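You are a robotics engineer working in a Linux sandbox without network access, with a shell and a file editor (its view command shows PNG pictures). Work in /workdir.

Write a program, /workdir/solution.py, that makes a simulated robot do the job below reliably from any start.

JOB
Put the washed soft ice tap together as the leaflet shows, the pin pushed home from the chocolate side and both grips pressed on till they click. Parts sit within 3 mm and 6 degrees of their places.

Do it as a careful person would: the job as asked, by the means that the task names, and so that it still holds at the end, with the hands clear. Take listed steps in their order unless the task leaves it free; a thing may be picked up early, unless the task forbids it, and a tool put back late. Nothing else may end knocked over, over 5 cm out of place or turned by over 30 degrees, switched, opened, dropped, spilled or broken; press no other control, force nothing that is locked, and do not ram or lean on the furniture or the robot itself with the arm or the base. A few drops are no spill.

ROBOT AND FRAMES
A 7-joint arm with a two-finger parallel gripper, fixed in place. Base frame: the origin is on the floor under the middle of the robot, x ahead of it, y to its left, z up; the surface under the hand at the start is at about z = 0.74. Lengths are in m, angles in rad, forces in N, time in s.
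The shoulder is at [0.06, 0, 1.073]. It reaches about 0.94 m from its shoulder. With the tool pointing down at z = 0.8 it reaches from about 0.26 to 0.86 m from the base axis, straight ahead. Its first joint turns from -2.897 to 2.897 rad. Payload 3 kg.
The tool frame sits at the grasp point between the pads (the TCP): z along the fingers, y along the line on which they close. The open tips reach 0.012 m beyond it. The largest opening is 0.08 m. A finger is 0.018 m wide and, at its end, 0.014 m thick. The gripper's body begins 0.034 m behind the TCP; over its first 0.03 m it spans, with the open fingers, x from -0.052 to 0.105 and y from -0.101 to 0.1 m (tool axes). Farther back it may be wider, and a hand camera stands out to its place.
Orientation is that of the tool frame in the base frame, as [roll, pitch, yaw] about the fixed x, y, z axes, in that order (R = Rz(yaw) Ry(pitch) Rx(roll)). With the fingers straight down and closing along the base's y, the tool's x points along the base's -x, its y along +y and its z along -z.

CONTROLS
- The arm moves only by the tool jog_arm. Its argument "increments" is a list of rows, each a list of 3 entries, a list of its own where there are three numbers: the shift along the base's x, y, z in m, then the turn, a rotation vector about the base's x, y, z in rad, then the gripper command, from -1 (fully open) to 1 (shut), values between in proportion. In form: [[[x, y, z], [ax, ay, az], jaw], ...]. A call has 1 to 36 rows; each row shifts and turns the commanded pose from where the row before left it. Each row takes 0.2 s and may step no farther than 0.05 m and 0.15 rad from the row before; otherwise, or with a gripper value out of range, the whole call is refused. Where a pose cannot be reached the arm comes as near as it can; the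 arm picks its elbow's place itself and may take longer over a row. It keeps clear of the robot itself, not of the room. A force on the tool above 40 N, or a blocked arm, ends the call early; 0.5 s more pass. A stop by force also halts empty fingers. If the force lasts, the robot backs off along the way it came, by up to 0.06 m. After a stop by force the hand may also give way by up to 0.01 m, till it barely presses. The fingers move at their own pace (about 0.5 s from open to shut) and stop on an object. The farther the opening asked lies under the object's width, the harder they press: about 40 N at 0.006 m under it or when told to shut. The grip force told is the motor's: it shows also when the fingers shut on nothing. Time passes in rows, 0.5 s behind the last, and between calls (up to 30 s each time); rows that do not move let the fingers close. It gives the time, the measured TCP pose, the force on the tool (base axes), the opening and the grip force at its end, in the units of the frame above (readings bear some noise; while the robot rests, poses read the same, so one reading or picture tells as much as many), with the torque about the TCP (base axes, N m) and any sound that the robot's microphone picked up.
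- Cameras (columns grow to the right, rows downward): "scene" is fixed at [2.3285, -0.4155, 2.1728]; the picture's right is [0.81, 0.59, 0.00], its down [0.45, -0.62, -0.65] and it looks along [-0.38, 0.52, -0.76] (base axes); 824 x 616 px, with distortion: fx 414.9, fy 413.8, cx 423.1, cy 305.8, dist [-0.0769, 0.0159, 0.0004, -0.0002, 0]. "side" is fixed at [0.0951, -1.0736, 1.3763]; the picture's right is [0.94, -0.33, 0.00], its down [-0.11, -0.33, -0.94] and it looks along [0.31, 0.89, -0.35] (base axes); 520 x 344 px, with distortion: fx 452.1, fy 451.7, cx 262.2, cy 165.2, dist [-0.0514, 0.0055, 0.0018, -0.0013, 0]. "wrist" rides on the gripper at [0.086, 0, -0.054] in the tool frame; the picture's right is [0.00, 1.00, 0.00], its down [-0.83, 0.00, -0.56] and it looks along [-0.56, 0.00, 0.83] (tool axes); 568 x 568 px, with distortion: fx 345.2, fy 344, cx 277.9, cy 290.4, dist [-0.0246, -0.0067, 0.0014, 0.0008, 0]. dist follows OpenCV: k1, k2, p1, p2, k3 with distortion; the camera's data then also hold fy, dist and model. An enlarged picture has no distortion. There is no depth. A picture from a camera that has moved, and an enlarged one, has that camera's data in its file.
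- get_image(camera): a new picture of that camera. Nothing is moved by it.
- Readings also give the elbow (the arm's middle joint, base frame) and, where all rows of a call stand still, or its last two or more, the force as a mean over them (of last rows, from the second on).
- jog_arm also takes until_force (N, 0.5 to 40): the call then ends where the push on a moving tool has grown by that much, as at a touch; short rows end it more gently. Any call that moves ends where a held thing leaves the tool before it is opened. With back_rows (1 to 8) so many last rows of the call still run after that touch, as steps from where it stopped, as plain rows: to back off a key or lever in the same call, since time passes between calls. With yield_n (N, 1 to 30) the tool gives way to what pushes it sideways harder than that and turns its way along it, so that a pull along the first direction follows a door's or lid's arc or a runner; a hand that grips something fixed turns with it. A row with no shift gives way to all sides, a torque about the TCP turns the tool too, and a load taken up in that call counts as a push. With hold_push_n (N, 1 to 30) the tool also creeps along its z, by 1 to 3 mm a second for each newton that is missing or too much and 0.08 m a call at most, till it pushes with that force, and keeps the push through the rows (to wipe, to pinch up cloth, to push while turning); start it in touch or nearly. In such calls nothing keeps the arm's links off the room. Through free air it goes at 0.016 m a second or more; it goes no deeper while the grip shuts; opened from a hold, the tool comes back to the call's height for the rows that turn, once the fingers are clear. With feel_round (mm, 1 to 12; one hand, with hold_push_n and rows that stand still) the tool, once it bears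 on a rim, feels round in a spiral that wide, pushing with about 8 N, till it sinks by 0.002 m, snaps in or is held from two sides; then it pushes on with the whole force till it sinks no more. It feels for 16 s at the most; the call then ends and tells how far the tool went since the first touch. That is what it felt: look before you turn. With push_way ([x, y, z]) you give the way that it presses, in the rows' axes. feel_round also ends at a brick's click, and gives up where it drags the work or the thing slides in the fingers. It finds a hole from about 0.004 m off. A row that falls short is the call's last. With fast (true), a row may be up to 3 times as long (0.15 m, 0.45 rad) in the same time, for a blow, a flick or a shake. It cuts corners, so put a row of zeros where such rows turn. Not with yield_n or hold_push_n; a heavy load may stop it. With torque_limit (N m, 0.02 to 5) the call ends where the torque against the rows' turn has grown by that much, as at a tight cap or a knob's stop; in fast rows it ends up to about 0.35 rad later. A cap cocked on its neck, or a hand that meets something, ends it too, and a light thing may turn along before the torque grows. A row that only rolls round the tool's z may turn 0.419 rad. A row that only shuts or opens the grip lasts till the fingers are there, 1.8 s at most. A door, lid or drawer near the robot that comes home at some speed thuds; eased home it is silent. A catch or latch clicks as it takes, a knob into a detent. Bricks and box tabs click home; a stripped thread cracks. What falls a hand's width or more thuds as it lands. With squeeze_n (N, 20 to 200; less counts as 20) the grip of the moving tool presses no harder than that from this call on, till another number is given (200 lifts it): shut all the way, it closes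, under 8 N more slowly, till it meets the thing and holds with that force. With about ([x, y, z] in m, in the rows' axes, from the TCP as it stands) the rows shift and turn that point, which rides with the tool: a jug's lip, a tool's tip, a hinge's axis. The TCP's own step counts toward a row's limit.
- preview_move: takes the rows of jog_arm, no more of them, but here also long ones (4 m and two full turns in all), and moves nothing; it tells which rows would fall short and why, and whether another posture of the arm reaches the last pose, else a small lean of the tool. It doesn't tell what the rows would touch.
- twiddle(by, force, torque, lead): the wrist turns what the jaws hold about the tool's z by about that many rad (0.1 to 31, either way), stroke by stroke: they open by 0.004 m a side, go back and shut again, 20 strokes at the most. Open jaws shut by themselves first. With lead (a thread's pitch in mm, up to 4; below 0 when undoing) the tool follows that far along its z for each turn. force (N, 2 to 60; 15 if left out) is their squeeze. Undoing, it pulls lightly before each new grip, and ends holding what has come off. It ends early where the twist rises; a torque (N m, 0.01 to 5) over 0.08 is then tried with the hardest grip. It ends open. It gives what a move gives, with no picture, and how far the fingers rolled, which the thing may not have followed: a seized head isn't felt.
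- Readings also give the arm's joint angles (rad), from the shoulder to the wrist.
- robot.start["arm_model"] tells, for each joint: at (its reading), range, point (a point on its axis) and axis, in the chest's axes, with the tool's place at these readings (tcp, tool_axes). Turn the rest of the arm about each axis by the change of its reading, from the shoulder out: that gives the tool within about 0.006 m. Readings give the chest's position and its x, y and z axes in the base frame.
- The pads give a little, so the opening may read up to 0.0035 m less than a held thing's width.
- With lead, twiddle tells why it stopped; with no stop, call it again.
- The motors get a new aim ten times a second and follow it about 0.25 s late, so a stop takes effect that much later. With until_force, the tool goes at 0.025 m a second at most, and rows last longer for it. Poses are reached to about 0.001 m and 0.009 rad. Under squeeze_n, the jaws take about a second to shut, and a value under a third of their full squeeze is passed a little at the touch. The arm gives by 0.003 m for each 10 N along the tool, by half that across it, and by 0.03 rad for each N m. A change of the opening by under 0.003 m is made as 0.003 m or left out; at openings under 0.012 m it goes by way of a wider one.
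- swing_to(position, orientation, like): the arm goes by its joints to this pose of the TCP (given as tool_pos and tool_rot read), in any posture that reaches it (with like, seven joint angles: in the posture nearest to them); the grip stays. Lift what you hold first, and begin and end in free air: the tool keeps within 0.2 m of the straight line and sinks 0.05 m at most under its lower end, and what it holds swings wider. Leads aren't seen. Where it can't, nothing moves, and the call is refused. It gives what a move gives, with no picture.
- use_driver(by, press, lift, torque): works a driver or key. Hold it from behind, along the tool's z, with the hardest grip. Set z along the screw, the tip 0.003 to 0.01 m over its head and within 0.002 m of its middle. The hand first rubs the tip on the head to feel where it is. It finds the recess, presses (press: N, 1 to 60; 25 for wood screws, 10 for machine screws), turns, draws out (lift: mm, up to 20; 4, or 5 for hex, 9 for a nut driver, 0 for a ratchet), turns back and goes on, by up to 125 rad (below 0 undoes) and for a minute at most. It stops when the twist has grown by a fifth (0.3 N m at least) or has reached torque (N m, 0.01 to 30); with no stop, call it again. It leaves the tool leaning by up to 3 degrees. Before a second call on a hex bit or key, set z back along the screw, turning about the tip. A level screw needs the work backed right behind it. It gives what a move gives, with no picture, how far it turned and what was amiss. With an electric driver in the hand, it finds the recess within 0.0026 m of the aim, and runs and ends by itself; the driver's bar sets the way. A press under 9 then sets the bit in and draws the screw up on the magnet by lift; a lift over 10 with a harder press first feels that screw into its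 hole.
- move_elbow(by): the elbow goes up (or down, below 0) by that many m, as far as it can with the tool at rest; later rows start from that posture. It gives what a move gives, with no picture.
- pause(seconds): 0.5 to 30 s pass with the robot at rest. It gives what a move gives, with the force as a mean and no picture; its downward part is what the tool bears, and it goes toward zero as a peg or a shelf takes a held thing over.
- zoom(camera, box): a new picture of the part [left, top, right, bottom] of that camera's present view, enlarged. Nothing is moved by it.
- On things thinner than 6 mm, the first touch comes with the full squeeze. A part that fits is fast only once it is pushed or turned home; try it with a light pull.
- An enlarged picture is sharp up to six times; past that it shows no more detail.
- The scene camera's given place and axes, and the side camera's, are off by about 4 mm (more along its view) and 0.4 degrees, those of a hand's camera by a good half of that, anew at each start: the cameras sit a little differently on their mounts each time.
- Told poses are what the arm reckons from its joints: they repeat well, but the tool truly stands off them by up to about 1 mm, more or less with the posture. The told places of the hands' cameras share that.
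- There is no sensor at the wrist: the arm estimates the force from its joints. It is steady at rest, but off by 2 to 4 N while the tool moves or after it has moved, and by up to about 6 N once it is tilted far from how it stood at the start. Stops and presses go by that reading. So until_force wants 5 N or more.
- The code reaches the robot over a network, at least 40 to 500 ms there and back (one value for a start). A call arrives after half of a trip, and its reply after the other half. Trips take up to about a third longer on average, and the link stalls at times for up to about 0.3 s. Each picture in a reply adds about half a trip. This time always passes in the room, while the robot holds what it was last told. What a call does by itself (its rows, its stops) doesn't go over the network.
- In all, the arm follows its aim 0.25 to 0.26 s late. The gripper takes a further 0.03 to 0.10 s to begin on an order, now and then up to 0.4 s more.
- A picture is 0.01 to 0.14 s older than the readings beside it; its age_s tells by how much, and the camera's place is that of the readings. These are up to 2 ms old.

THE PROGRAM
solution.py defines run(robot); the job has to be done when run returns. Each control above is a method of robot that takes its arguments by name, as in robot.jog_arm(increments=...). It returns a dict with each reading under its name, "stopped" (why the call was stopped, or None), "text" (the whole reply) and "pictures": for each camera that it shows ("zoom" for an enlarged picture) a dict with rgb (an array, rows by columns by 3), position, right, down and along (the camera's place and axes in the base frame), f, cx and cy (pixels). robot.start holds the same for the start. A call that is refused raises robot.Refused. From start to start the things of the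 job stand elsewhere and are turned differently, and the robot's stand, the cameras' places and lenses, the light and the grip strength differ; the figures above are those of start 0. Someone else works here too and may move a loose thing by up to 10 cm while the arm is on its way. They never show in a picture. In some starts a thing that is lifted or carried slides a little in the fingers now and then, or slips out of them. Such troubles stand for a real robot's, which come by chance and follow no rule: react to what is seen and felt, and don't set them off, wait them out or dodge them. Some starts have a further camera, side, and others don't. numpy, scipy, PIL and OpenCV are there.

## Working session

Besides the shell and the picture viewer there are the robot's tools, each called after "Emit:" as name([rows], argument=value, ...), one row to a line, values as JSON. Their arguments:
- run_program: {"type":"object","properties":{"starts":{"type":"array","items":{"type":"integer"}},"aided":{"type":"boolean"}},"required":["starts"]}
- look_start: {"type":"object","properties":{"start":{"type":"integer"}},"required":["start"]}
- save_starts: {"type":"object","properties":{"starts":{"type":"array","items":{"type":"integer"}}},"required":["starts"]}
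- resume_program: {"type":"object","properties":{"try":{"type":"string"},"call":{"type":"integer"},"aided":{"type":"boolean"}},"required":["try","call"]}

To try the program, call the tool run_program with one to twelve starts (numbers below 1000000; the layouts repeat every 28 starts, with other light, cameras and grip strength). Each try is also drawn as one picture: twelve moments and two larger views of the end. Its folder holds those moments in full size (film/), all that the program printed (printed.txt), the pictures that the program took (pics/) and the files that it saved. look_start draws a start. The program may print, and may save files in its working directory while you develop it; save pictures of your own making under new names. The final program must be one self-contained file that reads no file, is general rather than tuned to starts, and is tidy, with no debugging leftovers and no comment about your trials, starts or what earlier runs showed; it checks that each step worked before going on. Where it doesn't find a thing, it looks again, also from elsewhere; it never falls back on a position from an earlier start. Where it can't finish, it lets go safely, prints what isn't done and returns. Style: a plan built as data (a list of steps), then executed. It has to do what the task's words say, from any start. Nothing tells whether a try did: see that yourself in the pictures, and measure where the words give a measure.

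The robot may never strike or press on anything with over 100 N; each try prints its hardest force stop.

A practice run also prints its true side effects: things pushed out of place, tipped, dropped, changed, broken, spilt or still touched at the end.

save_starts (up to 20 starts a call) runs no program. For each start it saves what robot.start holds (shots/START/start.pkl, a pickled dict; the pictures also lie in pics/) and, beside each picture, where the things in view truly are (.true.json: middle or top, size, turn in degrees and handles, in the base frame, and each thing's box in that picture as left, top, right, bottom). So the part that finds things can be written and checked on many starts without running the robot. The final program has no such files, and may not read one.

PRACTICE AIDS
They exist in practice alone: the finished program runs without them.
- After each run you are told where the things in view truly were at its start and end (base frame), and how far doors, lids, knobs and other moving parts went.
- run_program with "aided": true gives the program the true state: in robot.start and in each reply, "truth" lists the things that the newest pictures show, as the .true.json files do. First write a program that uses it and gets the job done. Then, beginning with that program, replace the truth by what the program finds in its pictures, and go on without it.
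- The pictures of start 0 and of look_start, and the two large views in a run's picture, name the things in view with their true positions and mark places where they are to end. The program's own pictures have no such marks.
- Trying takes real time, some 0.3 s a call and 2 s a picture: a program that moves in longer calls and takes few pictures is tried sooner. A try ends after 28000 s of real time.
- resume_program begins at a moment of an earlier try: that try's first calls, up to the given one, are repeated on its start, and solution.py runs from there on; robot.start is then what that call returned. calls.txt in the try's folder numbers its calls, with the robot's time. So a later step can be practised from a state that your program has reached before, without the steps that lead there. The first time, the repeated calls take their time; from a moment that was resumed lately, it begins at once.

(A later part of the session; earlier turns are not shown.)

```bash
cd /workdir && cat build.sh && wc -l src/*.py
```

```text
#!/bin/bash
# build.sh [dev tail files]
cd /workdir; cat src/[a-z]_*.py "$@" > solution.py; python3 -m py_compile solution.py && wc -l solution.py
  171 src/a_geom.py
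  159 src/b_model.py
  136 src/c_parts.py
  240 src/d_fit.py
   76 src/d_search.py
  143 src/d_spot.py
  111 src/e_arm.py
  115 src/f_room.py
  300 src/g_scene.py
  150 src/h_grasp.py
   53 src/i_plan.py
  307 src/j_work.py
 1961 total
```

```bash
cd /workdir && cat src/a_geom.py src/b_model.py src/c_parts.py
```

```text
import itertools
from contextlib import suppress
from dataclasses import dataclass, replace
from functools import cached_property, lru_cache

import cv2
import numpy as np
from scipy import ndimage
from scipy.spatial import ConvexHull, cKDTree
from scipy.spatial.transform import Rotation

# ---------------------------------------------------------------- geometry

MM = 0.001
X, Y, Z = np.eye(3)


def unit(v):
    v = np.asarray(v, float)
    return v / np.maximum(np.linalg.norm(v, axis=-1, keepdims=True), 1e-12)


def turn(vector):
    return Rotation.from_rotvec(vector).as_matrix()


def turn_vector(matrix):
    return Rotation.from_matrix(matrix).as_rotvec()


def cross_matrix(vector):
    return np.cross(np.eye(3), vector)


def angle(a, b):
    return np.arccos(np.clip(np.sum(unit(a) * unit(b), -1), -1, 1))


def pose(rotation=np.eye(3), place=(0, 0, 0)):
    matrix = np.eye(4)
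    matrix[:3, :3], matrix[:3, 3] = rotation, place
    return matrix


def shift(vector):
    return pose(place=vector)


def spin(axis, degrees):
    return pose(turn(np.asarray(axis) * np.radians(degrees)))


def inverse(matrix):
    return np.linalg.inv(matrix)


def apply(matrix, points):
    return np.asarray(points) @ matrix[:3, :3].T + matrix[:3, 3]


def apply_each(matrices, points):
    """The points as each of the poses carries them."""
    return points @ matrices[:, :3, :3].transpose(0, 2, 1) + matrices[:, None, :3, 3]


def frame(z, y, place):
    """The pose with this z axis whose y axis comes nearest to the given one."""
    z = unit(z)
    x = unit(np.cross(y, z))
    return pose(np.column_stack([x, np.cross(z, x), z]), place)


def heading(radians):
    return np.array([np.cos(radians), np.sin(radians), 0.0])


def nudge(matrix, step):
    """Shift a pose by step[:3] and turn it about its own origin by step[3:], in the outer axes."""
    return pose(turn(step[3:]) @ matrix[:3, :3], matrix[:3, 3] + step[:3])


def difference(to, start):
    """The step with which nudge takes start to the other pose."""
    return np.r_[to[:3, 3] - start[:3, 3], turn_vector(to[:3, :3] @ start[:3, :3].T)]


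def between(start, end, count):
    """So many evenly spaced poses after start, up to end."""
    step = difference(end, start)
    return [nudge(start, step * k / count) for k in range(1, count + 1)]


class Kinematics:
    """Forward and inverse kinematics of the arm, for many postures at once."""

    REST = np.array([0.0, 0.0, 0.0, 2.0, 0.0, 1.1, -0.8])

    def __init__(self, start):
        model = start["arm_model"]
        chest = pose(np.array(start["chest axes"]).T, start["chest position"])
        self.zero = np.array(model["at"])
        self.low, self.high = np.array(model["range"]).T
        self.points = apply(chest, model["point"])
        self.axes = unit(np.array(model["axis"]) @ chest[:3, :3].T)
        axes = np.array(model["tool_axes"])
        self.tool = chest @ frame(axes[2], axes[1], model["tcp"])
        self.shoulder = self.points[1]
        self.cross = [cross_matrix(axis) for axis in self.axes]

    def forward(self, joints):
        """Tool poses, and for each joint a point on its axis and the axis."""
        change = np.atleast_2d(joints) - self.zero
        count = len(change)
        rotation, place = np.tile(np.eye(3), (count, 1, 1)), np.zeros((count, 3))
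        points, axes = np.empty((count, 7, 3)), np.empty((count, 7, 3))
        for j, cross in enumerate(self.cross):
            points[:, j], axes[:, j] = rotation @ self.points[j] + place, rotation @ self.axes[j]
            by = change[:, j, None, None]
            rotation = rotation @ (np.eye(3) + np.sin(by) * cross + (1 - np.cos(by)) * (cross @ cross))
            place = points[:, j] - rotation @ self.points[j]
        tools = np.tile(np.eye(4), (count, 1, 1))
        tools[:, :3, :3] = rotation @ self.tool[:3, :3]
        tools[:, :3, 3] = rotation @ self.tool[:3, 3] + place
        return tools, points, axes

    def margin(self, joints):
        """How far the postures keep from the joints' ends and from a stretched elbow, in rad."""
        ends = np.minimum(joints - self.low, self.high - joints).min(-1)
        return np.minimum(ends, joints[..., 3] - 0.5)

    def solve(self, targets, seeds, settle=0.0, rounds=30):
        """Postures near the seeds that reach the targets; settle draws them away from the joints' ends."""
        targets, joints = np.asarray(targets), np.array(seeds, float)
        middle, half = (self.high + self.low) / 2, (self.high - self.low) / 2
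        for k in range(rounds + 1):
            tools, points, axes = self.forward(joints)
            twist = turn_vector(targets[:, :3, :3] @ tools[:, :3, :3].transpose(0, 2, 1))
            error = np.concatenate([targets[:, :3, 3] - tools[:, :3, 3], 0.3 * twist], 1)
            if k == rounds:
                return joints, np.linalg.norm(error, axis=1) < 0.5 * MM
            jacobian = np.concatenate([np.cross(axes, tools[:, None, :3, 3] - points), 0.3 * axes], 2)
            wish = -((joints - middle) / half) ** 7 * 3
            wish[:, 2] -= 0.5 * joints[:, 2]
            wish = np.clip(wish, -0.6, 0.6) * (settle if k < rounds - 8 else 0.0)
            error -= np.einsum("nji,nj->ni", jacobian, wish)
            normal = jacobian.transpose(0, 2, 1) @ jacobian + 2e-4 * np.eye(6)
            step = (jacobian @ np.linalg.solve(normal, error[..., None]))[..., 0] + wish
            step *= np.minimum(1, 0.5 / np.abs(step).max(1, keepdims=True).clip(1e-9))
            joints = np.clip(joints + step, self.low + 0.01, self.high - 0.01)

    def postures(self, targets):
        """For each target the handiest elbow-up posture, and its margin (below 0: out of reach)."""
        targets = np.asarray(targets)
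        wrist = targets[:, :3, 3] - 0.2 * targets[:, :3, 2] - self.shoulder
        bearing = np.arctan2(wrist[:, 1], wrist[:, 0])
        best, best_margin = np.zeros((len(targets), 7)), np.full(len(targets), -1.0)
        for wrist_roll, wrist_bend in ((0.0, 1.1), (1.3, 1.0), (-1.3, 1.0)):
            todo = np.flatnonzero(best_margin < 0.25)
            if not len(todo):
                break
            seeds = np.tile(self.REST, (len(todo), 1))
            seeds[:, 0], seeds[:, 4], seeds[:, 5] = bearing[todo], wrist_roll, wrist_bend
            tools = self.forward(seeds)[0]
            wanted = targets[todo, :3, 0]
            seeds[:, 6] += np.arctan2(np.sum(wanted * tools[:, :3, 1], 1), np.sum(wanted * tools[:, :3, 0], 1))
            seeds[:, 6] = seeds[:, 6].clip(self.low[6] + 0.2, self.high[6] - 0.2)
            joints, reached = self.solve(targets[todo], seeds, settle=0.5)
            margin = np.where(reached & (np.abs(joints[:, 2]) < 1.3), self.margin(joints), -1.0)
            better = margin > best_margin[todo] + 0.03
            best[todo[better]], best_margin[todo[better]] = joints[better], margin[better]
        return best, best_margin


# ---------------------------------------------------------------- shapes

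WHITE, STEEL, YELLOW, BROWN, BLACK, RED, BLUE, WOOD, PAPER, PLAIN = range(10)


class Solid:
    """A convex piece of one colour: its corners, its bounding planes and points along its edges."""

    def __init__(self, points, colour):
        points = np.asarray(points, float) * MM
        hull = ConvexHull(points)
        self.colour = colour
        self.corners = points[hull.vertices]
        self.triangles, self.normals = points[hull.simplices], hull.equations[:, :3]
        self.planes = hull.equations[np.unique(hull.equations.round(5), axis=0, return_index=True)[1]]
        self.middle = (self.corners.min(0) + self.corners.max(0)) / 2
        self.radius = np.linalg.norm(self.corners - self.middle, axis=1).max()
        spacing = np.clip(self.radius / 20, 1.0 * MM, 4 * MM)
        edges = []
        for face, neighbours in enumerate(hull.neighbors):
            for corner, other in enumerate(neighbours):
                first, second = self.normals[[face, other]]
                if other > face and first @ second < 0.9999:
                    a, b = points[np.delete(hull.simplices[face], corner)]
                    kind = CREASE if first @ second < 0.8 else SMOOTH
                    edges.append(edge_samples(a, b, first, second, kind, colour, spacing))
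        self.edges = np.vstack(edges)

    def surface(self, spacing):
        """Evenly strewn points on the faces, as rows of place, normal and colour."""
        a, b, c = self.triangles.transpose(1, 0, 2)
        areas = np.cumsum(np.linalg.norm(np.cross(b - a, c - a), axis=1) / 2)
        k = np.arange(int(areas[-1] / spacing ** 2)) + 0.5
        face = np.searchsorted(areas, k * spacing ** 2)
        u, v = (k * 0.7548777) % 1, (k * 0.5698403) % 1
        u, v = np.where(u + v > 1, 1 - u, u)[:, None], np.where(u + v > 1, 1 - v, v)[:, None]
        points = a[face] + u * (b - a)[face] + v * (c - a)[face]
        return np.column_stack([points, self.normals[face], np.full(len(k), self.colour)])

    def hides(self, eye, points):
        """Which of the points lie behind this piece or inside it, seen from the eye."""
        rays, way = points - eye, self.middle - eye
        near = way @ way - (rays @ way) ** 2 / np.sum(rays * rays, 1) < self.radius ** 2
        hidden = np.zeros(len(points), bool)
        if near.any():
            slope = rays[near] @ self.planes[:, :3].T
            slope[np.abs(slope) < 1e-12] = 1e-12
            cut = -(self.planes[:, :3] @ eye + self.planes[:, 3] + 0.08 * MM) / slope
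            enter, leave = np.where(slope < 0, cut, 0).max(1), np.where(slope > 0, cut, 1).min(1)
            hidden[near] = np.maximum(enter, 0) < np.minimum(leave, 1)
        return hidden

    def distance(self, points):
        """A lower bound of the points' distance from the piece; below 0 inside it."""
        return (points @ self.planes[:, :3].T + self.planes[:, 3]).max(-1)


SMOOTH, CREASE, PAINTED = range(3)


def edge_samples(a, b, first, second, kind, colour, spacing=1.2 * MM):
    """Rows of a point on an edge, its way, the two faces' normals, its kind and its colour.

    For a painted line the second normal is the way out of the paint.
    """
    count = max(1, round(np.linalg.norm(b - a) / spacing))
    points = a + np.outer((np.arange(count) + 0.5) / count, b - a)
    return np.hstack([points, np.tile(np.r_[unit(b - a), first, second, kind, colour], (count, 1))])


def ring(radius, height, sides=40):
    t = np.arange(sides) * 2 * np.pi / sides
    return np.column_stack([radius * np.cos(t), radius * np.sin(t), np.full(sides, float(height))])


def along_x(points):
    return np.asarray(points)[:, [2, 0, 1]]


def lathe(profile, sides=40):
    """The points of a body turned about z, from (radius, height) pairs."""
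    return np.vstack([ring(radius, height, sides) for radius, height in profile])


def box(xs, ys, zs):
    return np.array(list(itertools.product(xs, ys, zs)), float)


def rounded_box(xs, ys, zs, radius):
    inner = box(*[(low + radius, high - radius) for low, high in (xs, ys, zs)])
    ball = lathe([(np.cos(t), np.sin(t)) for t in np.radians([-90, -60, -30, 0, 30, 60, 90])], 12)
    return (inner[:, None] + radius * ball).reshape(-1, 3)


def mark(outline, colour, normal=None, out=None):
    """The border of a patch on a flat face with this normal, or of a band round a barrel that ends this way."""
    outline = np.asarray(outline, float) * MM
    rows = []
    for a, b in zip(outline, np.roll(outline, -1, 0)):
        radial = unit((a + b) / 2 - outline.mean(0))
        rows.append(edge_samples(a, b, *((radial, out) if normal is None else (normal, radial)), PAINTED, colour))
    return np.vstack(rows)


class Shape:
    """A thing's model: convex pieces, the lines that a camera sees on them, and points on their skin.

    Patches recolour the skin inside them; rough pieces only hide things and stand in the way.
    """

    def __init__(self, solids, marks=(), patches=(), rough=(), spacing=2.5, dots=220):
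        self.solids = [*solids, *rough]
        self.corners = np.vstack([solid.corners for solid in self.solids])
        self.middle = (self.corners.min(0) + self.corners.max(0)) / 2
        self.radius = np.linalg.norm(self.corners - self.middle, axis=1).max()
        self.edges = np.vstack([*(solid.edges[self.bare(solid, solid.edges)] for solid in solids), *marks])
        skins = [solid.surface(spacing * MM) for solid in self.solids]
        skin = np.vstack([skin[self.bare(solid, skin)] for solid, skin in zip(self.solids, skins)])
        for patch in patches:
            skin[patch.distance(skin[:, :3]) < 0, 6] = patch.colour
        self.dots = skin[np.linspace(0, len(skin) - 1, dots).astype(int)]
        self.mean_outline = len(skin) * (spacing * MM) ** 2 / 4
        creases = [solid.edges[solid.edges[:, 12] == CREASE, :3] for solid in self.solids]
        cloud = np.vstack([*creases, skin[:, :3]])
        self.cloud = cloud[np.unique((cloud / (1.4 * spacing * MM)).round(), axis=0, return_index=True)[1]]

    def bare(self, solid, rows):
        """Which of a piece's points lie in no other piece."""
        outside = [other.distance(rows[:, :3]) > 0.05 * MM for other in self.solids if other is not solid]
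        return np.all(outside, 0) if outside else np.ones(len(rows), bool)

    def distance(self, points):
        return np.min([solid.distance(points) for solid in self.solids], 0)

    def hides(self, at, eye, points):
        local = inverse(at)
        eye, points = apply(local, eye), apply(local, points)
        return np.any([solid.hides(eye, points) for solid in self.solids], 0)

    def shown(self, at, eye, points, blockers):
        free = ~self.hides(at, eye, points)
        for shape, place in blockers:
            free[free] = ~shape.hides(place, eye, points[free])
        return free

    def lines(self, at, eye, blockers=()):
        """The edge points that show from the eye: places, ways, the way out of their colour, that colour."""
        sight = unit(apply(inverse(at), eye) - self.edges[:, :3])
        first, second = np.sum(self.edges[:, 6:9] * sight, 1), np.sum(self.edges[:, 9:12] * sight, 1)
        kind = self.edges[:, 12]
        painted = (kind == PAINTED) & (first > 0.25)
        outline = (kind != PAINTED) & (first * second < 0)
        shows = painted | outline | ((kind == CREASE) & (np.minimum(first, second) > 0.15))
        shows[shows] = self.shown(at, eye, apply(at, self.edges[shows, :3]), blockers)
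        edges = self.edges[shows]
        out = edges[:, 9:12] * (painted | outline)[shows, None] + edges[:, 6:9] * outline[shows, None]
        return apply(at, edges[:, :3]), edges[:, 3:6] @ at[:3, :3].T, out @ at[:3, :3].T, edges[:, 13].astype(int)


# ---------------------------------------------------------------- the things on the table (sizes in mm)

PLATE_TOP, DECK, BORE_FLOOR = 12.5, 98, 48
PIVOT_Y, PIVOT_Z = -21.5, 109.1
BORE_X, BORE_Y = 28, 12.5
BLOCK_HALF = 52
BOARD_TOP = 10
STEM_TOP = 57


def valve_shape():
    """Origin under the foot, z toward the head."""
    return Shape([Solid(lathe([(9.5, 0), (12, 3), (12, 49.7)]), WHITE),
                  Solid(lathe([(5, 48), (5, 68)], 24), WHITE),
                  Solid(lathe([(12, 66), (12, 77), (11, 78)]), WHITE)],
                 [mark(ring(12.05, height), RED, out=way * Z)
                  for height, way in ((8.2, -1), (10.3, 1), (36.2, -1), (38.3, 1))])


def lever_shape(colour):
    """Origin in the hub, x along the pin, y toward the fork, z along the stem."""
    prong = ((5.6, 27), (9, 27), (9, 43), (7.7, 43), (5.6, 38))
    return Shape([Solid(along_x(lathe([(11, -9), (11, 9)])), colour),
                  Solid(rounded_box((-7, 7), (-6, 6), (5, STEM_TOP), 1.7), colour),
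                  Solid(box((-9, 9), (5, 28.3), (-10.8, 0)), colour),
                  *[Solid([(side * x, y, z) for x, y in prong for z in (-10.8, 0)], colour) for side in (-1, 1)],
                  Solid(lathe([(3.5, 55), (3.5, 64.8), (2.4, 67)], 24), STEEL)],
                 [mark(along_x(ring(4.9, side * 9)), PLAIN, side * X) for side in (-1, 1)])


def pin_shape():
    """Origin under the head, z toward the tip."""
    return Shape([Solid(lathe([(8, -20), (9, -19), (9, -1), (8, 0)]), RED),
                  Solid(lathe([(3, -1), (3, 102), (1.2, 109)], 24), STEEL)], spacing=2)


def grip_shape():
    """Origin in the mouth of the hole, z toward the dome."""
    return Shape([Solid(lathe([(10.4, 0), (11.8, 11.7), (12.3, 18.5), (11, 25), (3.6, 27.6)]), BLACK)],
                 [mark(ring(5.3, 0), PLAIN, -Z)], spacing=2)


def block_shape():
    """Origin under the plate's middle, x toward the chocolate side, y toward the back."""
    front = -37.5
    solids = [Solid(box((-BLOCK_HALF, BLOCK_HALF), (front, 35.4), (38.6, DECK)), WHITE)]
    marks, patches = [], []
    pivot = np.array([0, PIVOT_Y, PIVOT_Z])
    for low, high in ((-BLOCK_HALF, -37.7), (-18.3, 18.3), (37.7, BLOCK_HALF)):
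        solids.append(Solid(along_x(lathe([(11, low), (11, high)])) + pivot, WHITE))
        solids.append(Solid(box((low, high), (PIVOT_Y - 8.8, PIVOT_Y + 8.8), (DECK - 0.1, PIVOT_Z - 6)), WHITE))
        marks += [mark(along_x(ring(4.85, x)) + pivot, PLAIN, way) for x, way in ((low, -X), (high, X))]
    for side, colour in ((-1, YELLOW), (1, BROWN)):
        bore = np.array([side * BORE_X, BORE_Y, DECK])
        marks.append(mark(ring(12.4, 0) + bore, PLAIN, Z))
        patches.append(Solid(lathe([(12.4, -1), (12.4, 1)], 16) + bore, BLACK))
        label = [(side * x, front, z) for x, z in ((5, 61.8), (49, 61.8), (49, 84), (5, 84))]
        marks.append(mark(label, colour, -Y))
        patches.append(Solid(box((side * 5, side * 49), (front - 1, front + 1), (61.8, 84)), colour))
    solids.append(Solid(box((-35.8, 35.8), (35.4, 47), (PLATE_TOP, 91.9)), STEEL))
    return Shape(solids, marks, patches, [Solid(box((-85, 85), (-65, 65), (0, PLATE_TOP)), STEEL)],
                 spacing=4, dots=900)


def valve_board_shape():
    seats = [Solid(lathe([(17, 5), (17, 22)], 24) + (x, 35, 0), BLUE) for x in (-35, 35)]
    pegs = [Solid(lathe([(3, 5), (3, 15)], 8) + (x, -35, 0), BLUE) for x in (-35, 35)]
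    return Shape([Solid(box((-75, 75), (-75, 75), (0, BOARD_TOP)), BLUE), *seats, *pegs],
                 [mark(ring(12.7, 22) + (x, 35, 0), PLAIN, Z) for x in (-35, 35)], spacing=5, dots=700)


def lever_board_shape():
    cradles = [Solid(box((x - 4, x + 4), (-62, -28), (5, 24)), BLUE) for x in (-35, 43)]
    return Shape([Solid(box((-85, 85), (-75, 75), (0, BOARD_TOP)), BLUE), *cradles], spacing=5, dots=700)


def leaflet_shape():
    """Origin under the middle of the stand, whose printed face looks along -y."""
    return Shape([Solid([(x, y, z) for x in (-210, 210) for y, z in ((-96.5, 0), (96.5, 0), (38, 265))], PAPER)],
                 spacing=9, dots=900)


def finger_pieces(side, opening, grown=0.0):
    """One finger in the tool's frame: the tip with the pad, and the shank that leans outward from it."""
    def piece(sections):
        return [(x * (half + grown), side * (opening / 2 / MM + y), z)
                for z, half, inner, outer in sections for x in (-1, 1) for y in (inner - grown, outer + grown)]
    return [piece([(11.5 + grown, 9, 0, 14), (-8 - grown, 9.5, 0, 15)]),
            piece([(-8, 9.5, 3, 15), (-24, 10.5, 11, 26), (-40, 10.5, 2, 26)])]


@lru_cache(maxsize=None)
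def fingers_shape(opening):
    """What the hand's camera sees of the hand, a little enlarged."""
    pieces = [piece for side in (-1, 1) for piece in finger_pieces(side, opening, 0.8)]
    pieces.append(box((-21, 21), (-102, 102), (-60, -33)))
    return Shape([Solid(piece, PLAIN) for piece in pieces], spacing=20)


@dataclass(frozen=True, eq=False)
class Kind:
    """A sort of thing: its model, the colour that it is found by, and whether it is turned about its z."""
    name: str
    shape: Shape
    colour: int
    turned: bool = False

    def nearest(self, target, at):
        """The pose that looks like the target and takes the least turn from the given one."""
        return frame(target[:3, 2], at[:3, 1], target[:3, 3]) if self.turned else target


@dataclass(eq=False)
class Thing:
    kind: Kind
    at: np.ndarray

    @property
    def middle(self):
        return apply(self.at, self.kind.shape.middle)


LEAFLET = Kind("leaflet", leaflet_shape(), PAPER)
BLOCK = Kind("tap block", block_shape(), WHITE)
LEVER_BOARD = Kind("lever board", lever_board_shape(), BLUE)
VALVE_BOARD = Kind("valve board", valve_board_shape(), BLUE)
VALVE = Kind("valve", valve_shape(), WHITE, turned=True)
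VANILLA = Kind("vanilla lever", lever_shape(YELLOW), YELLOW)
CHOCOLATE = Kind("chocolate lever", lever_shape(BROWN), BROWN)
PIN = Kind("pin", pin_shape(), RED, turned=True)
GRIP = Kind("grip", grip_shape(), BLACK, turned=True)
FIXTURES = (LEAFLET, BLOCK, LEVER_BOARD, VALVE_BOARD)
LEVERS = (VANILLA, CHOCOLATE)
PARTS = (VALVE, VALVE, *LEVERS, PIN, GRIP, GRIP)
```

```bash
cd /workdir && cat src/d_fit.py src/d_search.py src/d_spot.py
```

```text
# ---------------------------------------------------------------- pictures and model fitting


class View:
    """A picture without distortion, with the camera's pose as told and as calibrated."""

    def __init__(self, picture, tint=(0.2, 0.33)):
        self.rgb = np.ascontiguousarray(picture["rgb"])
        self.f, self.centre = picture["f"], np.array([picture["cx"], picture["cy"]])
        if "dist" in picture:
            lens = np.array([[self.f, 0, self.centre[0]], [0, picture["fy"], self.centre[1]], [0, 0, 1]])
            ideal = np.array([[self.f, 0, self.centre[0]], [0, self.f, self.centre[1]], [0, 0, 1]])
            maps = cv2.initUndistortRectifyMap(lens, np.array(picture["dist"], float), None, ideal,
                                               self.rgb.shape[1::-1], cv2.CV_32FC1)
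            self.rgb = cv2.remap(self.rgb, *maps, cv2.INTER_LINEAR, borderMode=cv2.BORDER_REPLICATE)
        self.pose = self.told = frame(picture["along"], picture["down"], picture["position"])
        self.size = np.array(self.rgb.shape[1::-1])
        self.blockers = []
        self.tint = tint
        self.smooth = {}

    @property
    def eye(self):
        return self.pose[:3, 3]

    def depth(self, points):
        return (points - self.eye) @ self.pose[:3, 2]

    def project(self, points):
        local = (np.asarray(points) - self.eye) @ self.pose[:3, :3]
        return self.centre + self.f * local[..., :2] / np.maximum(local[..., 2:], 1e-3)

    def contains(self, pixels, border=2):
        return np.all((pixels >= border) & (pixels <= self.size - 1 - border), -1)

    def rays(self, pixels):
        flat = (np.asarray(pixels) - self.centre) / self.f
        return np.concatenate([flat, np.ones_like(flat[..., :1])], -1) @ self.pose[:3, :3].T

    def on_level(self, pixels, height):
        rays = self.rays(pixels)
        return self.eye + rays * ((height - self.eye[2]) / np.minimum(rays[..., 2:], -1e-3))

    def tones(self, blur):
        """The picture on a scale that shows edges in the dark as well, smoothed."""
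        blur = max(0.8, round(blur * 2) / 2)
        if blur not in self.smooth:
            self.smooth[blur] = cv2.GaussianBlur(np.log(self.rgb.astype(np.float32) + 25), (0, 0), blur)
        return self.smooth[blur]

    @cached_property
    def hues(self):
        """Per pixel: red over green, green over blue, and brightness against the whole picture, as logs."""
        red, green, blue = np.log(cv2.GaussianBlur(self.rgb.astype(np.float32), (0, 0), 0.8) + 4).transpose(2, 0, 1)
        return red - green, green - blue, green - np.percentile(green, 65)

    @cached_property
    def colours(self):
        """For each colour, how well each pixel has it, from 0 to 1. Hues count from that of the table."""
        warm, rich, light = self.hues[0] - self.tint[0], self.hues[1] - self.tint[1], self.hues[2]
        maps = np.zeros((PLAIN + 1, *light.shape), np.float32)
        maps[BLUE] = ramp(warm, -0.28, -0.42) * ramp(rich, -0.25, -0.4)
        maps[RED] = ramp(warm, 0.65, 0.95) * ramp(light + warm, -1.0, -0.6)
        maps[YELLOW] = ramp(rich - 2.5 * np.maximum(warm, 0), 0.15, 0.35) * ramp(warm, -0.35, -0.2) * ramp(light, -1.6, -1.1)
        maps[BROWN] = ramp(warm - 0.25 * np.maximum(rich, 0), 0.1, 0.22) * ramp(light, -0.2, -0.5) * (1 - maps[RED])
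        maps[BLACK] = ramp(light + 0.5 * maps[BLUE], -0.55, -0.9) * ramp(warm, 0.4, 0.2)
        maps[BLACK] *= 1 - ramp(warm, -0.4, -0.6) * ramp(rich, -0.25, -0.1)
        pale = ramp(rich + warm, -0.12, -0.24) * (1 - maps[BLUE]) * ramp(warm, -0.6, -0.45)
        maps[WHITE] = np.maximum(pale * ramp(light, -1.1, -0.7), maps[RED])
        maps[STEEL] = np.maximum(pale, 0.5 * maps[BLACK])
        maps[PAPER] = cv2.medianBlur(pale.astype(np.float32), 5)
        maps[WOOD] = ramp(np.abs(warm), 0.11, 0.07) * ramp(np.abs(rich), 0.18, 0.12) * ramp(light, -0.55, -0.4)
        return maps

    def cover(self, solids, at, grown):
        """The pixels that these pieces cover, with a border of so many m."""
        covered = np.zeros(self.size[::-1], np.uint8)
        for solid in solids:
            corners = apply(at, solid.corners)
            depth = self.depth(corners) - 0.01
            ahead, behind = corners[depth > 0, None], corners[depth <= 0]
            if len(ahead):
                cuts = ahead + (behind - ahead) * (depth[depth > 0, None] / (depth[depth > 0, None] - depth[depth <= 0]))[..., None]
                outline = cv2.convexHull(self.project(np.vstack([ahead[:, 0], *cuts])).clip(-3e4, 3e4).astype(np.int32))
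                cv2.fillConvexPoly(covered, outline, 1)
                border = int(min(2 * grown * self.f / max(depth.mean(), 0.03), 100))
                cv2.polylines(covered, [outline], True, 1, border + 1)
        return covered > 0


def ramp(values, none, full):
    return np.clip((values - none) / (full - none), 0, 1)


def sample(image, pixels):
    pixels = pixels.astype(np.float32)
    return cv2.remap(image, pixels[..., 0], pixels[..., 1], cv2.INTER_LINEAR, borderMode=cv2.BORDER_REPLICATE)


@dataclass
class Match:
    """Model edge points in one view, and how far across the edge the picture has each, in m."""
    points: np.ndarray
    across: np.ndarray
    offset: np.ndarray
    weight: np.ndarray


def match_edges(view, shape, at, reach, blockers=()):
    """Search the picture for the model's edges, so far to either side of them."""
    points, ways, out, colours = shape.lines(at, view.eye, [*view.blockers, *blockers])
    pixels = view.project(points)
    tangent = view.project(points + 0.1 * MM * ways) - pixels
    scale = view.f / np.maximum(view.depth(points), 0.01)
    keep = view.contains(pixels, 4) & (np.linalg.norm(tangent, axis=1) > 0.03 * MM * scale)
    if keep.sum() < 8:
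        return None
    points, pixels, tangent, scale = points[keep], pixels[keep], unit(tangent[keep]), scale[keep]
    out, colours = view.project(points + 0.1 * MM * out[keep]) - pixels, colours[keep]
    normal = tangent[:, ::-1] * (1, -1)
    normal *= np.where(np.sum(normal * out, 1) < 0, -1, 1)[:, None]
    span = max(reach * np.median(scale), 3.0)
    stride = max(span / 14, 0.7)
    steps = np.arange(-int(span / stride) - 2, int(span / stride) + 3) * stride
    image = view.tones(0.8 * stride)
    line = pixels[:, None] + steps[:, None] * normal[:, None]
    side = max(1.5, 0.35 * MM * np.median(scale))
    profile = sum(sample(image, line + k * side * tangent[:, None]) for k in (-1, 0, 1)) / 3
    slope = np.linalg.norm(profile[:, 2:] - profile[:, :-2], axis=2)
    before, here, after, steps = slope[:, :-2], slope[:, 1:-1], slope[:, 2:], steps[2:-2]
    peaks = (here >= before) & (here > after)
    merit = peaks * np.sqrt(np.minimum(here, 0.5)) * np.exp(-0.5 * (steps / (0.7 * span)) ** 2)
    beside = max(0.7 * MM * np.median(scale), 2.0) * normal[:, None]
    for colour in set(colours) - {PLAIN}:
        rows = (colours == colour) & out.any(1)
        if rows.any():
            inner, outer = (sample(view.colours[colour], line[rows, 2:-2] + k * beside[rows]) for k in (-1, 1))
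            merit[rows] *= 0.35 + np.maximum(inner - outer, -0.25)
    pick = np.arange(len(points)), merit.argmax(1)
    bend = np.minimum(before[pick] - 2 * here[pick] + after[pick], -1e-6)
    found = steps[pick[1]] + stride * np.clip(0.5 * (before[pick] - after[pick]) / bend, -0.5, 0.5)
    weight = peaks[pick] * np.clip((here[pick] - 0.015) / 0.06, 0, 1)
    slant = np.sum(normal * (pixels - view.centre), 1) / view.f
    across = np.column_stack([normal, -slant]) @ view.pose[:3, :3].T
    return Match(points, across, found / scale, weight)


def robust(residual, width):
    return np.clip(1 - (residual / width) ** 2, 0, 1) ** 2


def motion_rows(match, about):
    """How the matched points' offsets change as the thing shifts and turns about a point."""
    return np.hstack([match.across, np.cross(match.points - about, match.across)])


def spring(places=(10, 10, 10), degrees=(20, 20, 20), axes=np.eye(3)):
    """The stiffness that stands for a pose known within so many mm and degrees, along the given axes."""
    both = np.kron(np.eye(2), axes)
    return both @ np.diag(np.r_[np.array(places) * MM, np.radians(degrees)] ** -2.0) @ both.T


FREE = spring()
ON_THE_TABLE = spring((15, 15, 0.01), (0.01, 0.01, 10))


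def fit(views, shape, at, reaches, stiffness=FREE, about=None, blockers=()):
    """The pose near the given one that lays the model's edges on those of the pictures.

    The edges are sought within each of the reaches (mm) in turn; a spring holds the pose at a point.
    """
    pivot = shift(shape.middle if about is None else apply(inverse(at), about))
    first = now = at @ pivot
    for reach in np.array(reaches) * MM:
        matches = [match_edges(view, shape, now @ inverse(pivot), reach, blockers) for view in views]
        matches = [match for match in matches if match is not None]
        if not matches:
            break
        rows = np.vstack([motion_rows(match, now[:3, 3]) for match in matches])
        offset = np.concatenate([match.offset for match in matches])
        weight = np.concatenate([match.weight * 30 / max(len(match.weight), 300) for match in matches])
        weight /= max(0.35 * reach, 0.15 * MM) ** 2
        step, pull = np.zeros(6), stiffness @ difference(first, now)
        for width in (1.5, 1.0, 0.7, 0.5):
            trust = weight * robust(offset - rows @ step, max(width * reach, 0.25 * MM))
            step = np.linalg.solve(rows.T @ (rows * trust[:, None]) + stiffness, rows.T @ (trust * offset) + pull)
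        now = nudge(now, step)
    return now @ inverse(pivot)


def agreement(views, shape, at, tolerance=0.5, blockers=()):
    """The share of the model's edges that the pictures show within so many mm."""
    matches = [match_edges(view, shape, at, 2.5 * tolerance * MM, blockers) for view in views]
    hits = [match.weight * robust(match.offset, 2 * tolerance * MM) for match in matches if match is not None]
    return float(np.concatenate(hits).mean()) if hits else 0.0


def best_fit(views, shape, starts, reaches, stiffness=FREE, about=None, blockers=(), enough=1.0):
    """Of the fits from these starts, the one that agrees best, or the first that agrees well enough; and how well."""
    best = (None, 0.0)
    for start in starts:
        at = fit(views, shape, start, reaches, stiffness, about, blockers)
        quality = agreement(views, shape, at, max(0.5, 0.6 * reaches[-1]), blockers)
        if best[0] is None or quality > best[1]:
            best = (at, quality)
        if quality > enough:
            break
    return best


def calibrate(views, shape, at):
    """An upright thing's pose and a correction of the camera's pose in its own frame, from fits in single views; or None."""
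    centred = at @ shift(shape.middle)
    normal, right = np.zeros((12, 12)), np.zeros(12)
    normal[6:, 6:] = np.diag(np.r_[[2 * MM] * 3, [0.004] * 3] ** -2.0)
    normal[3, 3] = normal[4, 4] = 0.001 ** -2
    right[3:5] = normal[3, 3] * np.cross(at[:3, 2], Z)[:2]
    used = 0
    for view in views:
        sideways = [view.pose[:3, :2] @ (x, y) for x in (0, 5 * MM, -5 * MM) for y in (0, 5 * MM, -5 * MM)]
        seen, quality = best_fit([view], shape, [shift(step) @ at for step in sideways], (6, 4, 3, 2, 1.2, 0.7, 0.4),
                                 spring((6, 6, 6), (0.4, 0.4, 1.2)), enough=0.7)
        if quality < 0.45:
            continue
        match = match_edges(view, shape, seen, 0.6 * MM)
        rows = motion_rows(match, centred[:3, 3])
        spread = np.linalg.inv(rows.T @ (rows * match.weight[:, None]) / (1.5 * MM) ** 2 + FREE)
        weight = np.linalg.inv(spread + np.diag(np.r_[[0.3 * MM] * 3, [0.001] * 3] ** 2))
        axes = view.pose[:3, :3]
        effect = np.block([[np.eye(3), np.zeros((3, 3)), -axes, cross_matrix(centred[:3, 3] - view.eye) @ axes],
                           [np.zeros((3, 3)), np.eye(3), np.zeros((3, 3)), -axes]])
        normal += effect.T @ weight @ effect
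        right += effect.T @ weight @ difference(seen @ shift(shape.middle), centred)
        used += 1
    if used < 3:
        return None
    step = np.linalg.solve(normal, right)
    return nudge(centred, step[:6]) @ shift(-shape.middle), nudge(np.eye(4), step[6:])


# ---------------------------------------------------------------- searching pictures by colour


def evidence(view, known):
    """Per colour and pixel: 1 where it shows, -2 on bare ground, 0 on the fingers, known things and the picture's rim."""
    unknown = np.ones(view.size[::-1], bool)
    for shape, at in [*view.blockers, *known]:
        unknown &= ~view.cover(shape.solids, at, 1.5 * MM)
    unknown[[0, -1]] = unknown[:, [0, -1]] = False
    ground = np.maximum(view.colours[WOOD], view.colours[BLUE])
    return (view.colours - (1 - view.colours) * (0.4 + 1.6 * ground)) * unknown


def colour_scores(views, maps, shape, poses, near):
    """How much of its own colours the shape covers at each of the poses; about 1 at best if it is near this place."""
    points = (apply_each(poses, shape.dots[:, :3]) - near).astype(np.float32)
    normals = (shape.dots[:, 3:6] @ poses[:, :3, :3].transpose(0, 2, 1)).astype(np.float32)
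    colours, total = shape.dots[:, 6].astype(int), 0
    for view, colour_map in zip(views, maps):
        sight = (view.eye - near).astype(np.float32) - points
        size = np.maximum(np.einsum("nki,nki->nk", normals, sight), 0) * np.einsum("nki,nki->nk", sight, sight) ** -1.5
        pixels = (view.project(points + near) + 0.5).clip(0, view.size - 1).astype(int)
        total += np.sum(size * colour_map[colours, pixels[..., 1], pixels[..., 0]], 1) * np.sum((view.eye - near) ** 2)
    return 4 * total / (len(colours) * len(views))


def pose_distances(shape, poses, other, turned):
    """How far a shape's points lie apart between each of the poses and another; turned shapes may spin."""
    marks = shape.middle + shape.radius * (np.array([Z, -Z]) if turned else np.vstack([np.eye(3), -np.eye(3)]))
    return np.linalg.norm(apply_each(poses, marks) - apply(other, marks), axis=2).max(1)


def distinct(shape, poses, scores, count, turned=False, apart=0.45):
    """The indices of the best poses that differ from one another."""
    scores, chosen = scores.copy(), []
    while len(chosen) < count and scores.max() > -np.inf:
        chosen.append(scores.argmax())
        scores[pose_distances(shape, poses, poses[chosen[-1]], turned) < apart * shape.radius] = -np.inf
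    return chosen


def colour_search(views, maps, shape, poses, keep):
    """Let the best of these poses slide and spin by ever smaller random steps; gives poses and scores, best first."""
    random, poses = np.random.default_rng(0), np.asarray(poses)
    sizes = np.array([0.1 * shape.radius, 0.1 * shape.radius, 0, 0, 0, 0.12])

    def stepped(parents, steps):
        moved = parents.copy()
        moved[:, :3, :3] = turn(steps[:, 3:]) @ moved[:, :3, :3]
        moved[:, :3, 3] += steps[:, :3]
        return moved

    near = np.median(poses[:, :3, 3], 0) + shape.middle
    for count, scales in ((3 * keep, (1, 1, 0.8, 0.8)), (keep, (0.8, 0.6, 0.6, 0.5, 0.4, 0.3, 0.2, 0.15)), (keep, ())):
        scores = colour_scores(views, maps, shape, poses, near)
        chosen = distinct(shape, poses, scores, count)
        poses, scores = poses[chosen], scores[chosen]
        for scale in scales:
            steps = random.normal(size=(len(poses), 30, 6)) * sizes * scale
            children = stepped(np.repeat(poses, 30, 0), steps.reshape(-1, 6))
            best = np.argsort(-colour_scores(views, maps, shape, children, near).reshape(-1, 30))[:, :5]
            poses = stepped(poses, np.take_along_axis(steps, best[..., None], 1).mean(1))
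    return poses, scores


def blobs(view, colour_map, level, thinnest):
    """Patches of a colour that are so many m thick at least: places on that level, areas in m², pixel masks."""
    scale = view.f / (view.eye[2] - level)
    size = max(2, round(thinnest * scale))
    mask = cv2.morphologyEx((colour_map > 0).astype(np.uint8), cv2.MORPH_OPEN, np.ones((size, size), np.uint8))
    count, labels, stats, centres = cv2.connectedComponentsWithStats(mask)
    places = view.on_level(centres, level)
    areas = stats[:, cv2.CC_STAT_AREA] * (view.depth(places) / view.f) ** 2
    return [(places[k], areas[k], labels == k) for k in 1 + np.argsort(-areas[1:])[:30]]


# ---------------------------------------------------------------- searching pictures by outline

SLANTS = 8


@lru_cache(maxsize=None)
def resting_poses(shape, turned):
    """The ways a part can rest over the origin, on the table, on a board or propped on an edge."""
    yaws = [spin(Z, yaw) for yaw in np.arange(0, 360, 2.5 if shape is PIN.shape else 7.5)]
    if shape is PIN.shape:
        ways = [(spin(X, 90), yaws, [13]), (spin(X, 93), yaws, [0, BOARD_TOP])]
    elif turned:
        ways = [(np.eye(4), yaws[:1], [0, BOARD_TOP]), (spin(X, 180), yaws[:1], [0, BOARD_TOP]),
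                (spin(X, 90), yaws, [0, BOARD_TOP]), (spin(X, 100), yaws, [0]), (spin(X, 80), yaws, [0])]
    else:
        ways = [(face, yaws, [0, BOARD_TOP]) for face in (np.eye(4), spin(Y, 92), spin(Y, -92), spin(X, 94))]
        ways += [(spin(heading(prop), 12) @ spin(Y, side), yaws, [0]) for side in (90, -90) for prop in (0, 1.57, 3.14, 4.71)]
    poses = []
    for face, turns, levels in ways:
        face = face @ shift(-shape.middle)
        lowest = apply(face, shape.corners)[:, 2].min()
        poses += [shift((level * MM - lowest) * Z) @ yaw @ face for yaw in turns for level in levels]
    return np.array(poses)


@lru_cache(maxsize=None)
def outline_from(shape, sight):
    """Some evenly picked edge points and their ways, as they show from this side of a shape."""
    points, ways = shape.lines(np.eye(4), shape.middle + 0.3 * unit(sight))[:2]
    picks = np.linspace(0, len(points) - 1, 56).astype(int)
    return np.stack([points[picks], ways[picks]])


def edge_maps(view, scale):
    """For each slant, how strong an edge of that slant is near each pixel; scale is in pixels to the m."""
    stride = max(1, round(0.45 * MM * scale))
    tones = view.tones(0.8 * stride)
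    right, down = (np.roll(tones, -stride, axis) - np.roll(tones, stride, axis) for axis in (1, 0))
    xx, xy, yy = (np.sum(a * b, 2) for a, b in ((right, right), (right, down), (down, down)))
    strength, slant = ramp(np.sqrt(xx + yy), 0.04, 0.22) ** 0.7, np.arctan2(2 * xy, xx - yy) / 2
    reach = 2 * round(1.2 * MM * scale) + 1
    maps = []
    for k in range(SLANTS):
        fitting = (strength * ramp(np.abs(np.cos(slant - k * np.pi / SLANTS)), 0.87, 0.97)).astype(np.float32)
        fitting = cv2.GaussianBlur(cv2.dilate(fitting, np.ones((reach, reach))), (0, 0), 0.8 * MM * scale)
        maps.append(fitting - 0.5 * cv2.blur(fitting, (4 * reach, 4 * reach)))
    maps = np.array(maps)
    maps[:, [0, -1]] = maps[:, :, [0, -1]] = 0.15
    for shape, at in view.blockers:
        maps[:, view.cover(shape.solids, at, 0.5 * MM)] = 0.25
    return maps


def outline_search(views, maps, kind, places, count):
    """The resting poses over these places, which lie near one another, whose outlines show best; and their scores."""
    centre = places.mean(0)
    poses, scores = shift(centre) @ resting_poses(kind.shape, kind.turned), 0
    for view, edges in zip(views, maps):
        sights = unit(np.einsum("nji,nj->ni", poses[:, :3, :3], view.eye - poses[:, :3, 3]))
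        lines = np.array([outline_from(kind.shape, tuple(sight)) for sight in np.rint(5 * sights).astype(int)])
        points, ways = (lines @ poses[:, None, :3, :3].transpose(0, 1, 3, 2)).transpose(1, 0, 2, 3)
        points = points + poses[:, None, :3, 3]
        along = view.project(points + MM * ways) - view.project(points)
        slants = np.rint(np.arctan2(along[..., 0], -along[..., 1]) / np.pi * SLANTS).astype(np.int32) % SLANTS
        seen = ((points - view.eye) @ view.pose[:3, :3]).astype(np.float32).transpose(2, 0, 1)
        moves = ((places - centre) @ view.pose[:3, :3]).astype(np.float32)
        layers, found = slants * np.int32(edges[0].size), []
        for move in moves:
            scale = np.float32(view.f) / np.maximum(seen[2] + move[2], 0.01)
            column, row = (((seen[k] + move[k]) * scale + np.float32(view.centre[k] + 0.5))
                           .clip(0, int(view.size[k]) - 1).astype(np.int32) for k in (0, 1))
            found.append(edges.ravel()[layers + row * np.int32(view.size[0]) + column].mean(1))
        scores = scores + np.array(found) / len(views)
    best = np.argsort(-scores, axis=None)[:count]
    place, rest = np.unravel_index(best, scores.shape)
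    poses = poses[rest]
    poses[:, :3, 3] += places[place] - centre
    return poses, scores[place, rest]


def grid(middle, reach, step):
    offsets = np.arange(-int(reach / step), int(reach / step) + 1) * step
    places = np.array(list(itertools.product(offsets, offsets, [0])))
    return middle + places[np.linalg.norm(places, axis=1) <= reach]


def recognise(views, kind, place, reach, floor, known):
    """The pose of a part that lies near a place, and how well the pictures bear it out."""
    shape, place = kind.shape, np.r_[place[:2], floor]
    edges = [edge_maps(view, view.f / view.depth(place + 0.02 * Z)) for view in views]
    poses, scores = outline_search(views, edges, kind, grid(place, reach, 3 * MM), 1500)
    scores = scores + 0.15 * colour_scores(views, [evidence(view, []) for view in views], shape, poses, place)
    poses = poses[distinct(shape, poses, scores, 10, kind.turned, 0.2)]
    return best_fit(views, shape, poses, (3, 2.2, 1.5, 1, 0.6), spring((4, 4, 2), (4, 4, 8)), blockers=known, enough=0.88)


def lever_flavour(views, at):
    """Which lever lies at this pose: the chocolate one is darker and redder than the table."""
    shape, browns = VANILLA.shape, []
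    points, normals = apply(at, shape.dots[:, :3]), shape.dots[:, 3:6] @ at[:3, :3].T
    for view in views:
        shows = shape.shown(at, view.eye, points, view.blockers) & (np.sum(normals * unit(view.eye - points), 1) > 0.4)
        browns += [*sample(view.hues[0] - view.tint[0] - 0.3 * view.hues[2], view.project(points)[None])[0, shows]]
    return CHOCOLATE if browns and np.median(browns) > 0.3 else VANILLA


def suggestions(views, kinds, places, known):
    """Rows of a score, a kind and a place where wide pictures seem to show such a part, best first."""
    probes = places + 15 * MM * Z
    shows, bare = [], np.zeros(len(places), bool)
    for view in views:
        ground = cv2.blur(np.maximum(view.colours[WOOD], view.colours[BLUE]), (9, 9))
        pixels = view.project(probes)
        shown = view.contains(pixels, 10)
        for shape, at in [*known, *view.blockers]:
            shown[shown] = ~shape.hides(at, view.eye, probes[shown])
        column, row = pixels[shown].astype(int).T
        bare[shown] |= cv2.erode(ground, np.ones((11, 11)))[row, column] > 0.6
        shows.append(shown)
    tiles = {}
    for place, shown in zip(places[~bare], np.transpose(shows)[~bare]):
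        if shown.any():
            tiles.setdefault(tuple(place[:2] // 0.05), []).append((place, shown))
    edges = [edge_maps(view, view.f / (view.eye[2] - places[0, 2])) for view in views]
    colours, found = [evidence(view, []) for view in views], []
    for kind in dict.fromkeys(kinds):
        middles, scores = [np.zeros((0, 3))], [[]]
        for tile in tiles.values():
            members, shown = map(np.array, zip(*tile))
            chosen = np.flatnonzero(shown.sum(0) >= 0.7 * shown.sum(0).max())
            seeing, their_edges, their_colours = ([items[k] for k in chosen] for items in (views, edges, colours))
            poses, outlines = outline_search(seeing, their_edges, kind, members, 40)
            tones = colour_scores(seeing, their_colours, kind.shape, poses, members[0])
            middles.append(apply_each(poses, kind.shape.middle[None])[:, 0])
            scores.append(outlines + 0.2 * np.minimum(tones, 0.6) - 0.03 * (len(chosen) == 1))
        middles, scores = np.vstack(middles), np.concatenate(scores)
        for _ in range(kinds.count(kind) + 2):
            if len(scores) and scores.max() > 0.3:
                found.append((scores.max(), kind, middles[scores.argmax()]))
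                scores[np.linalg.norm((middles - found[-1][2])[:, :2], axis=1) < 22 * MM] = 0
    return sorted(found, key=lambda row: -row[0])
```

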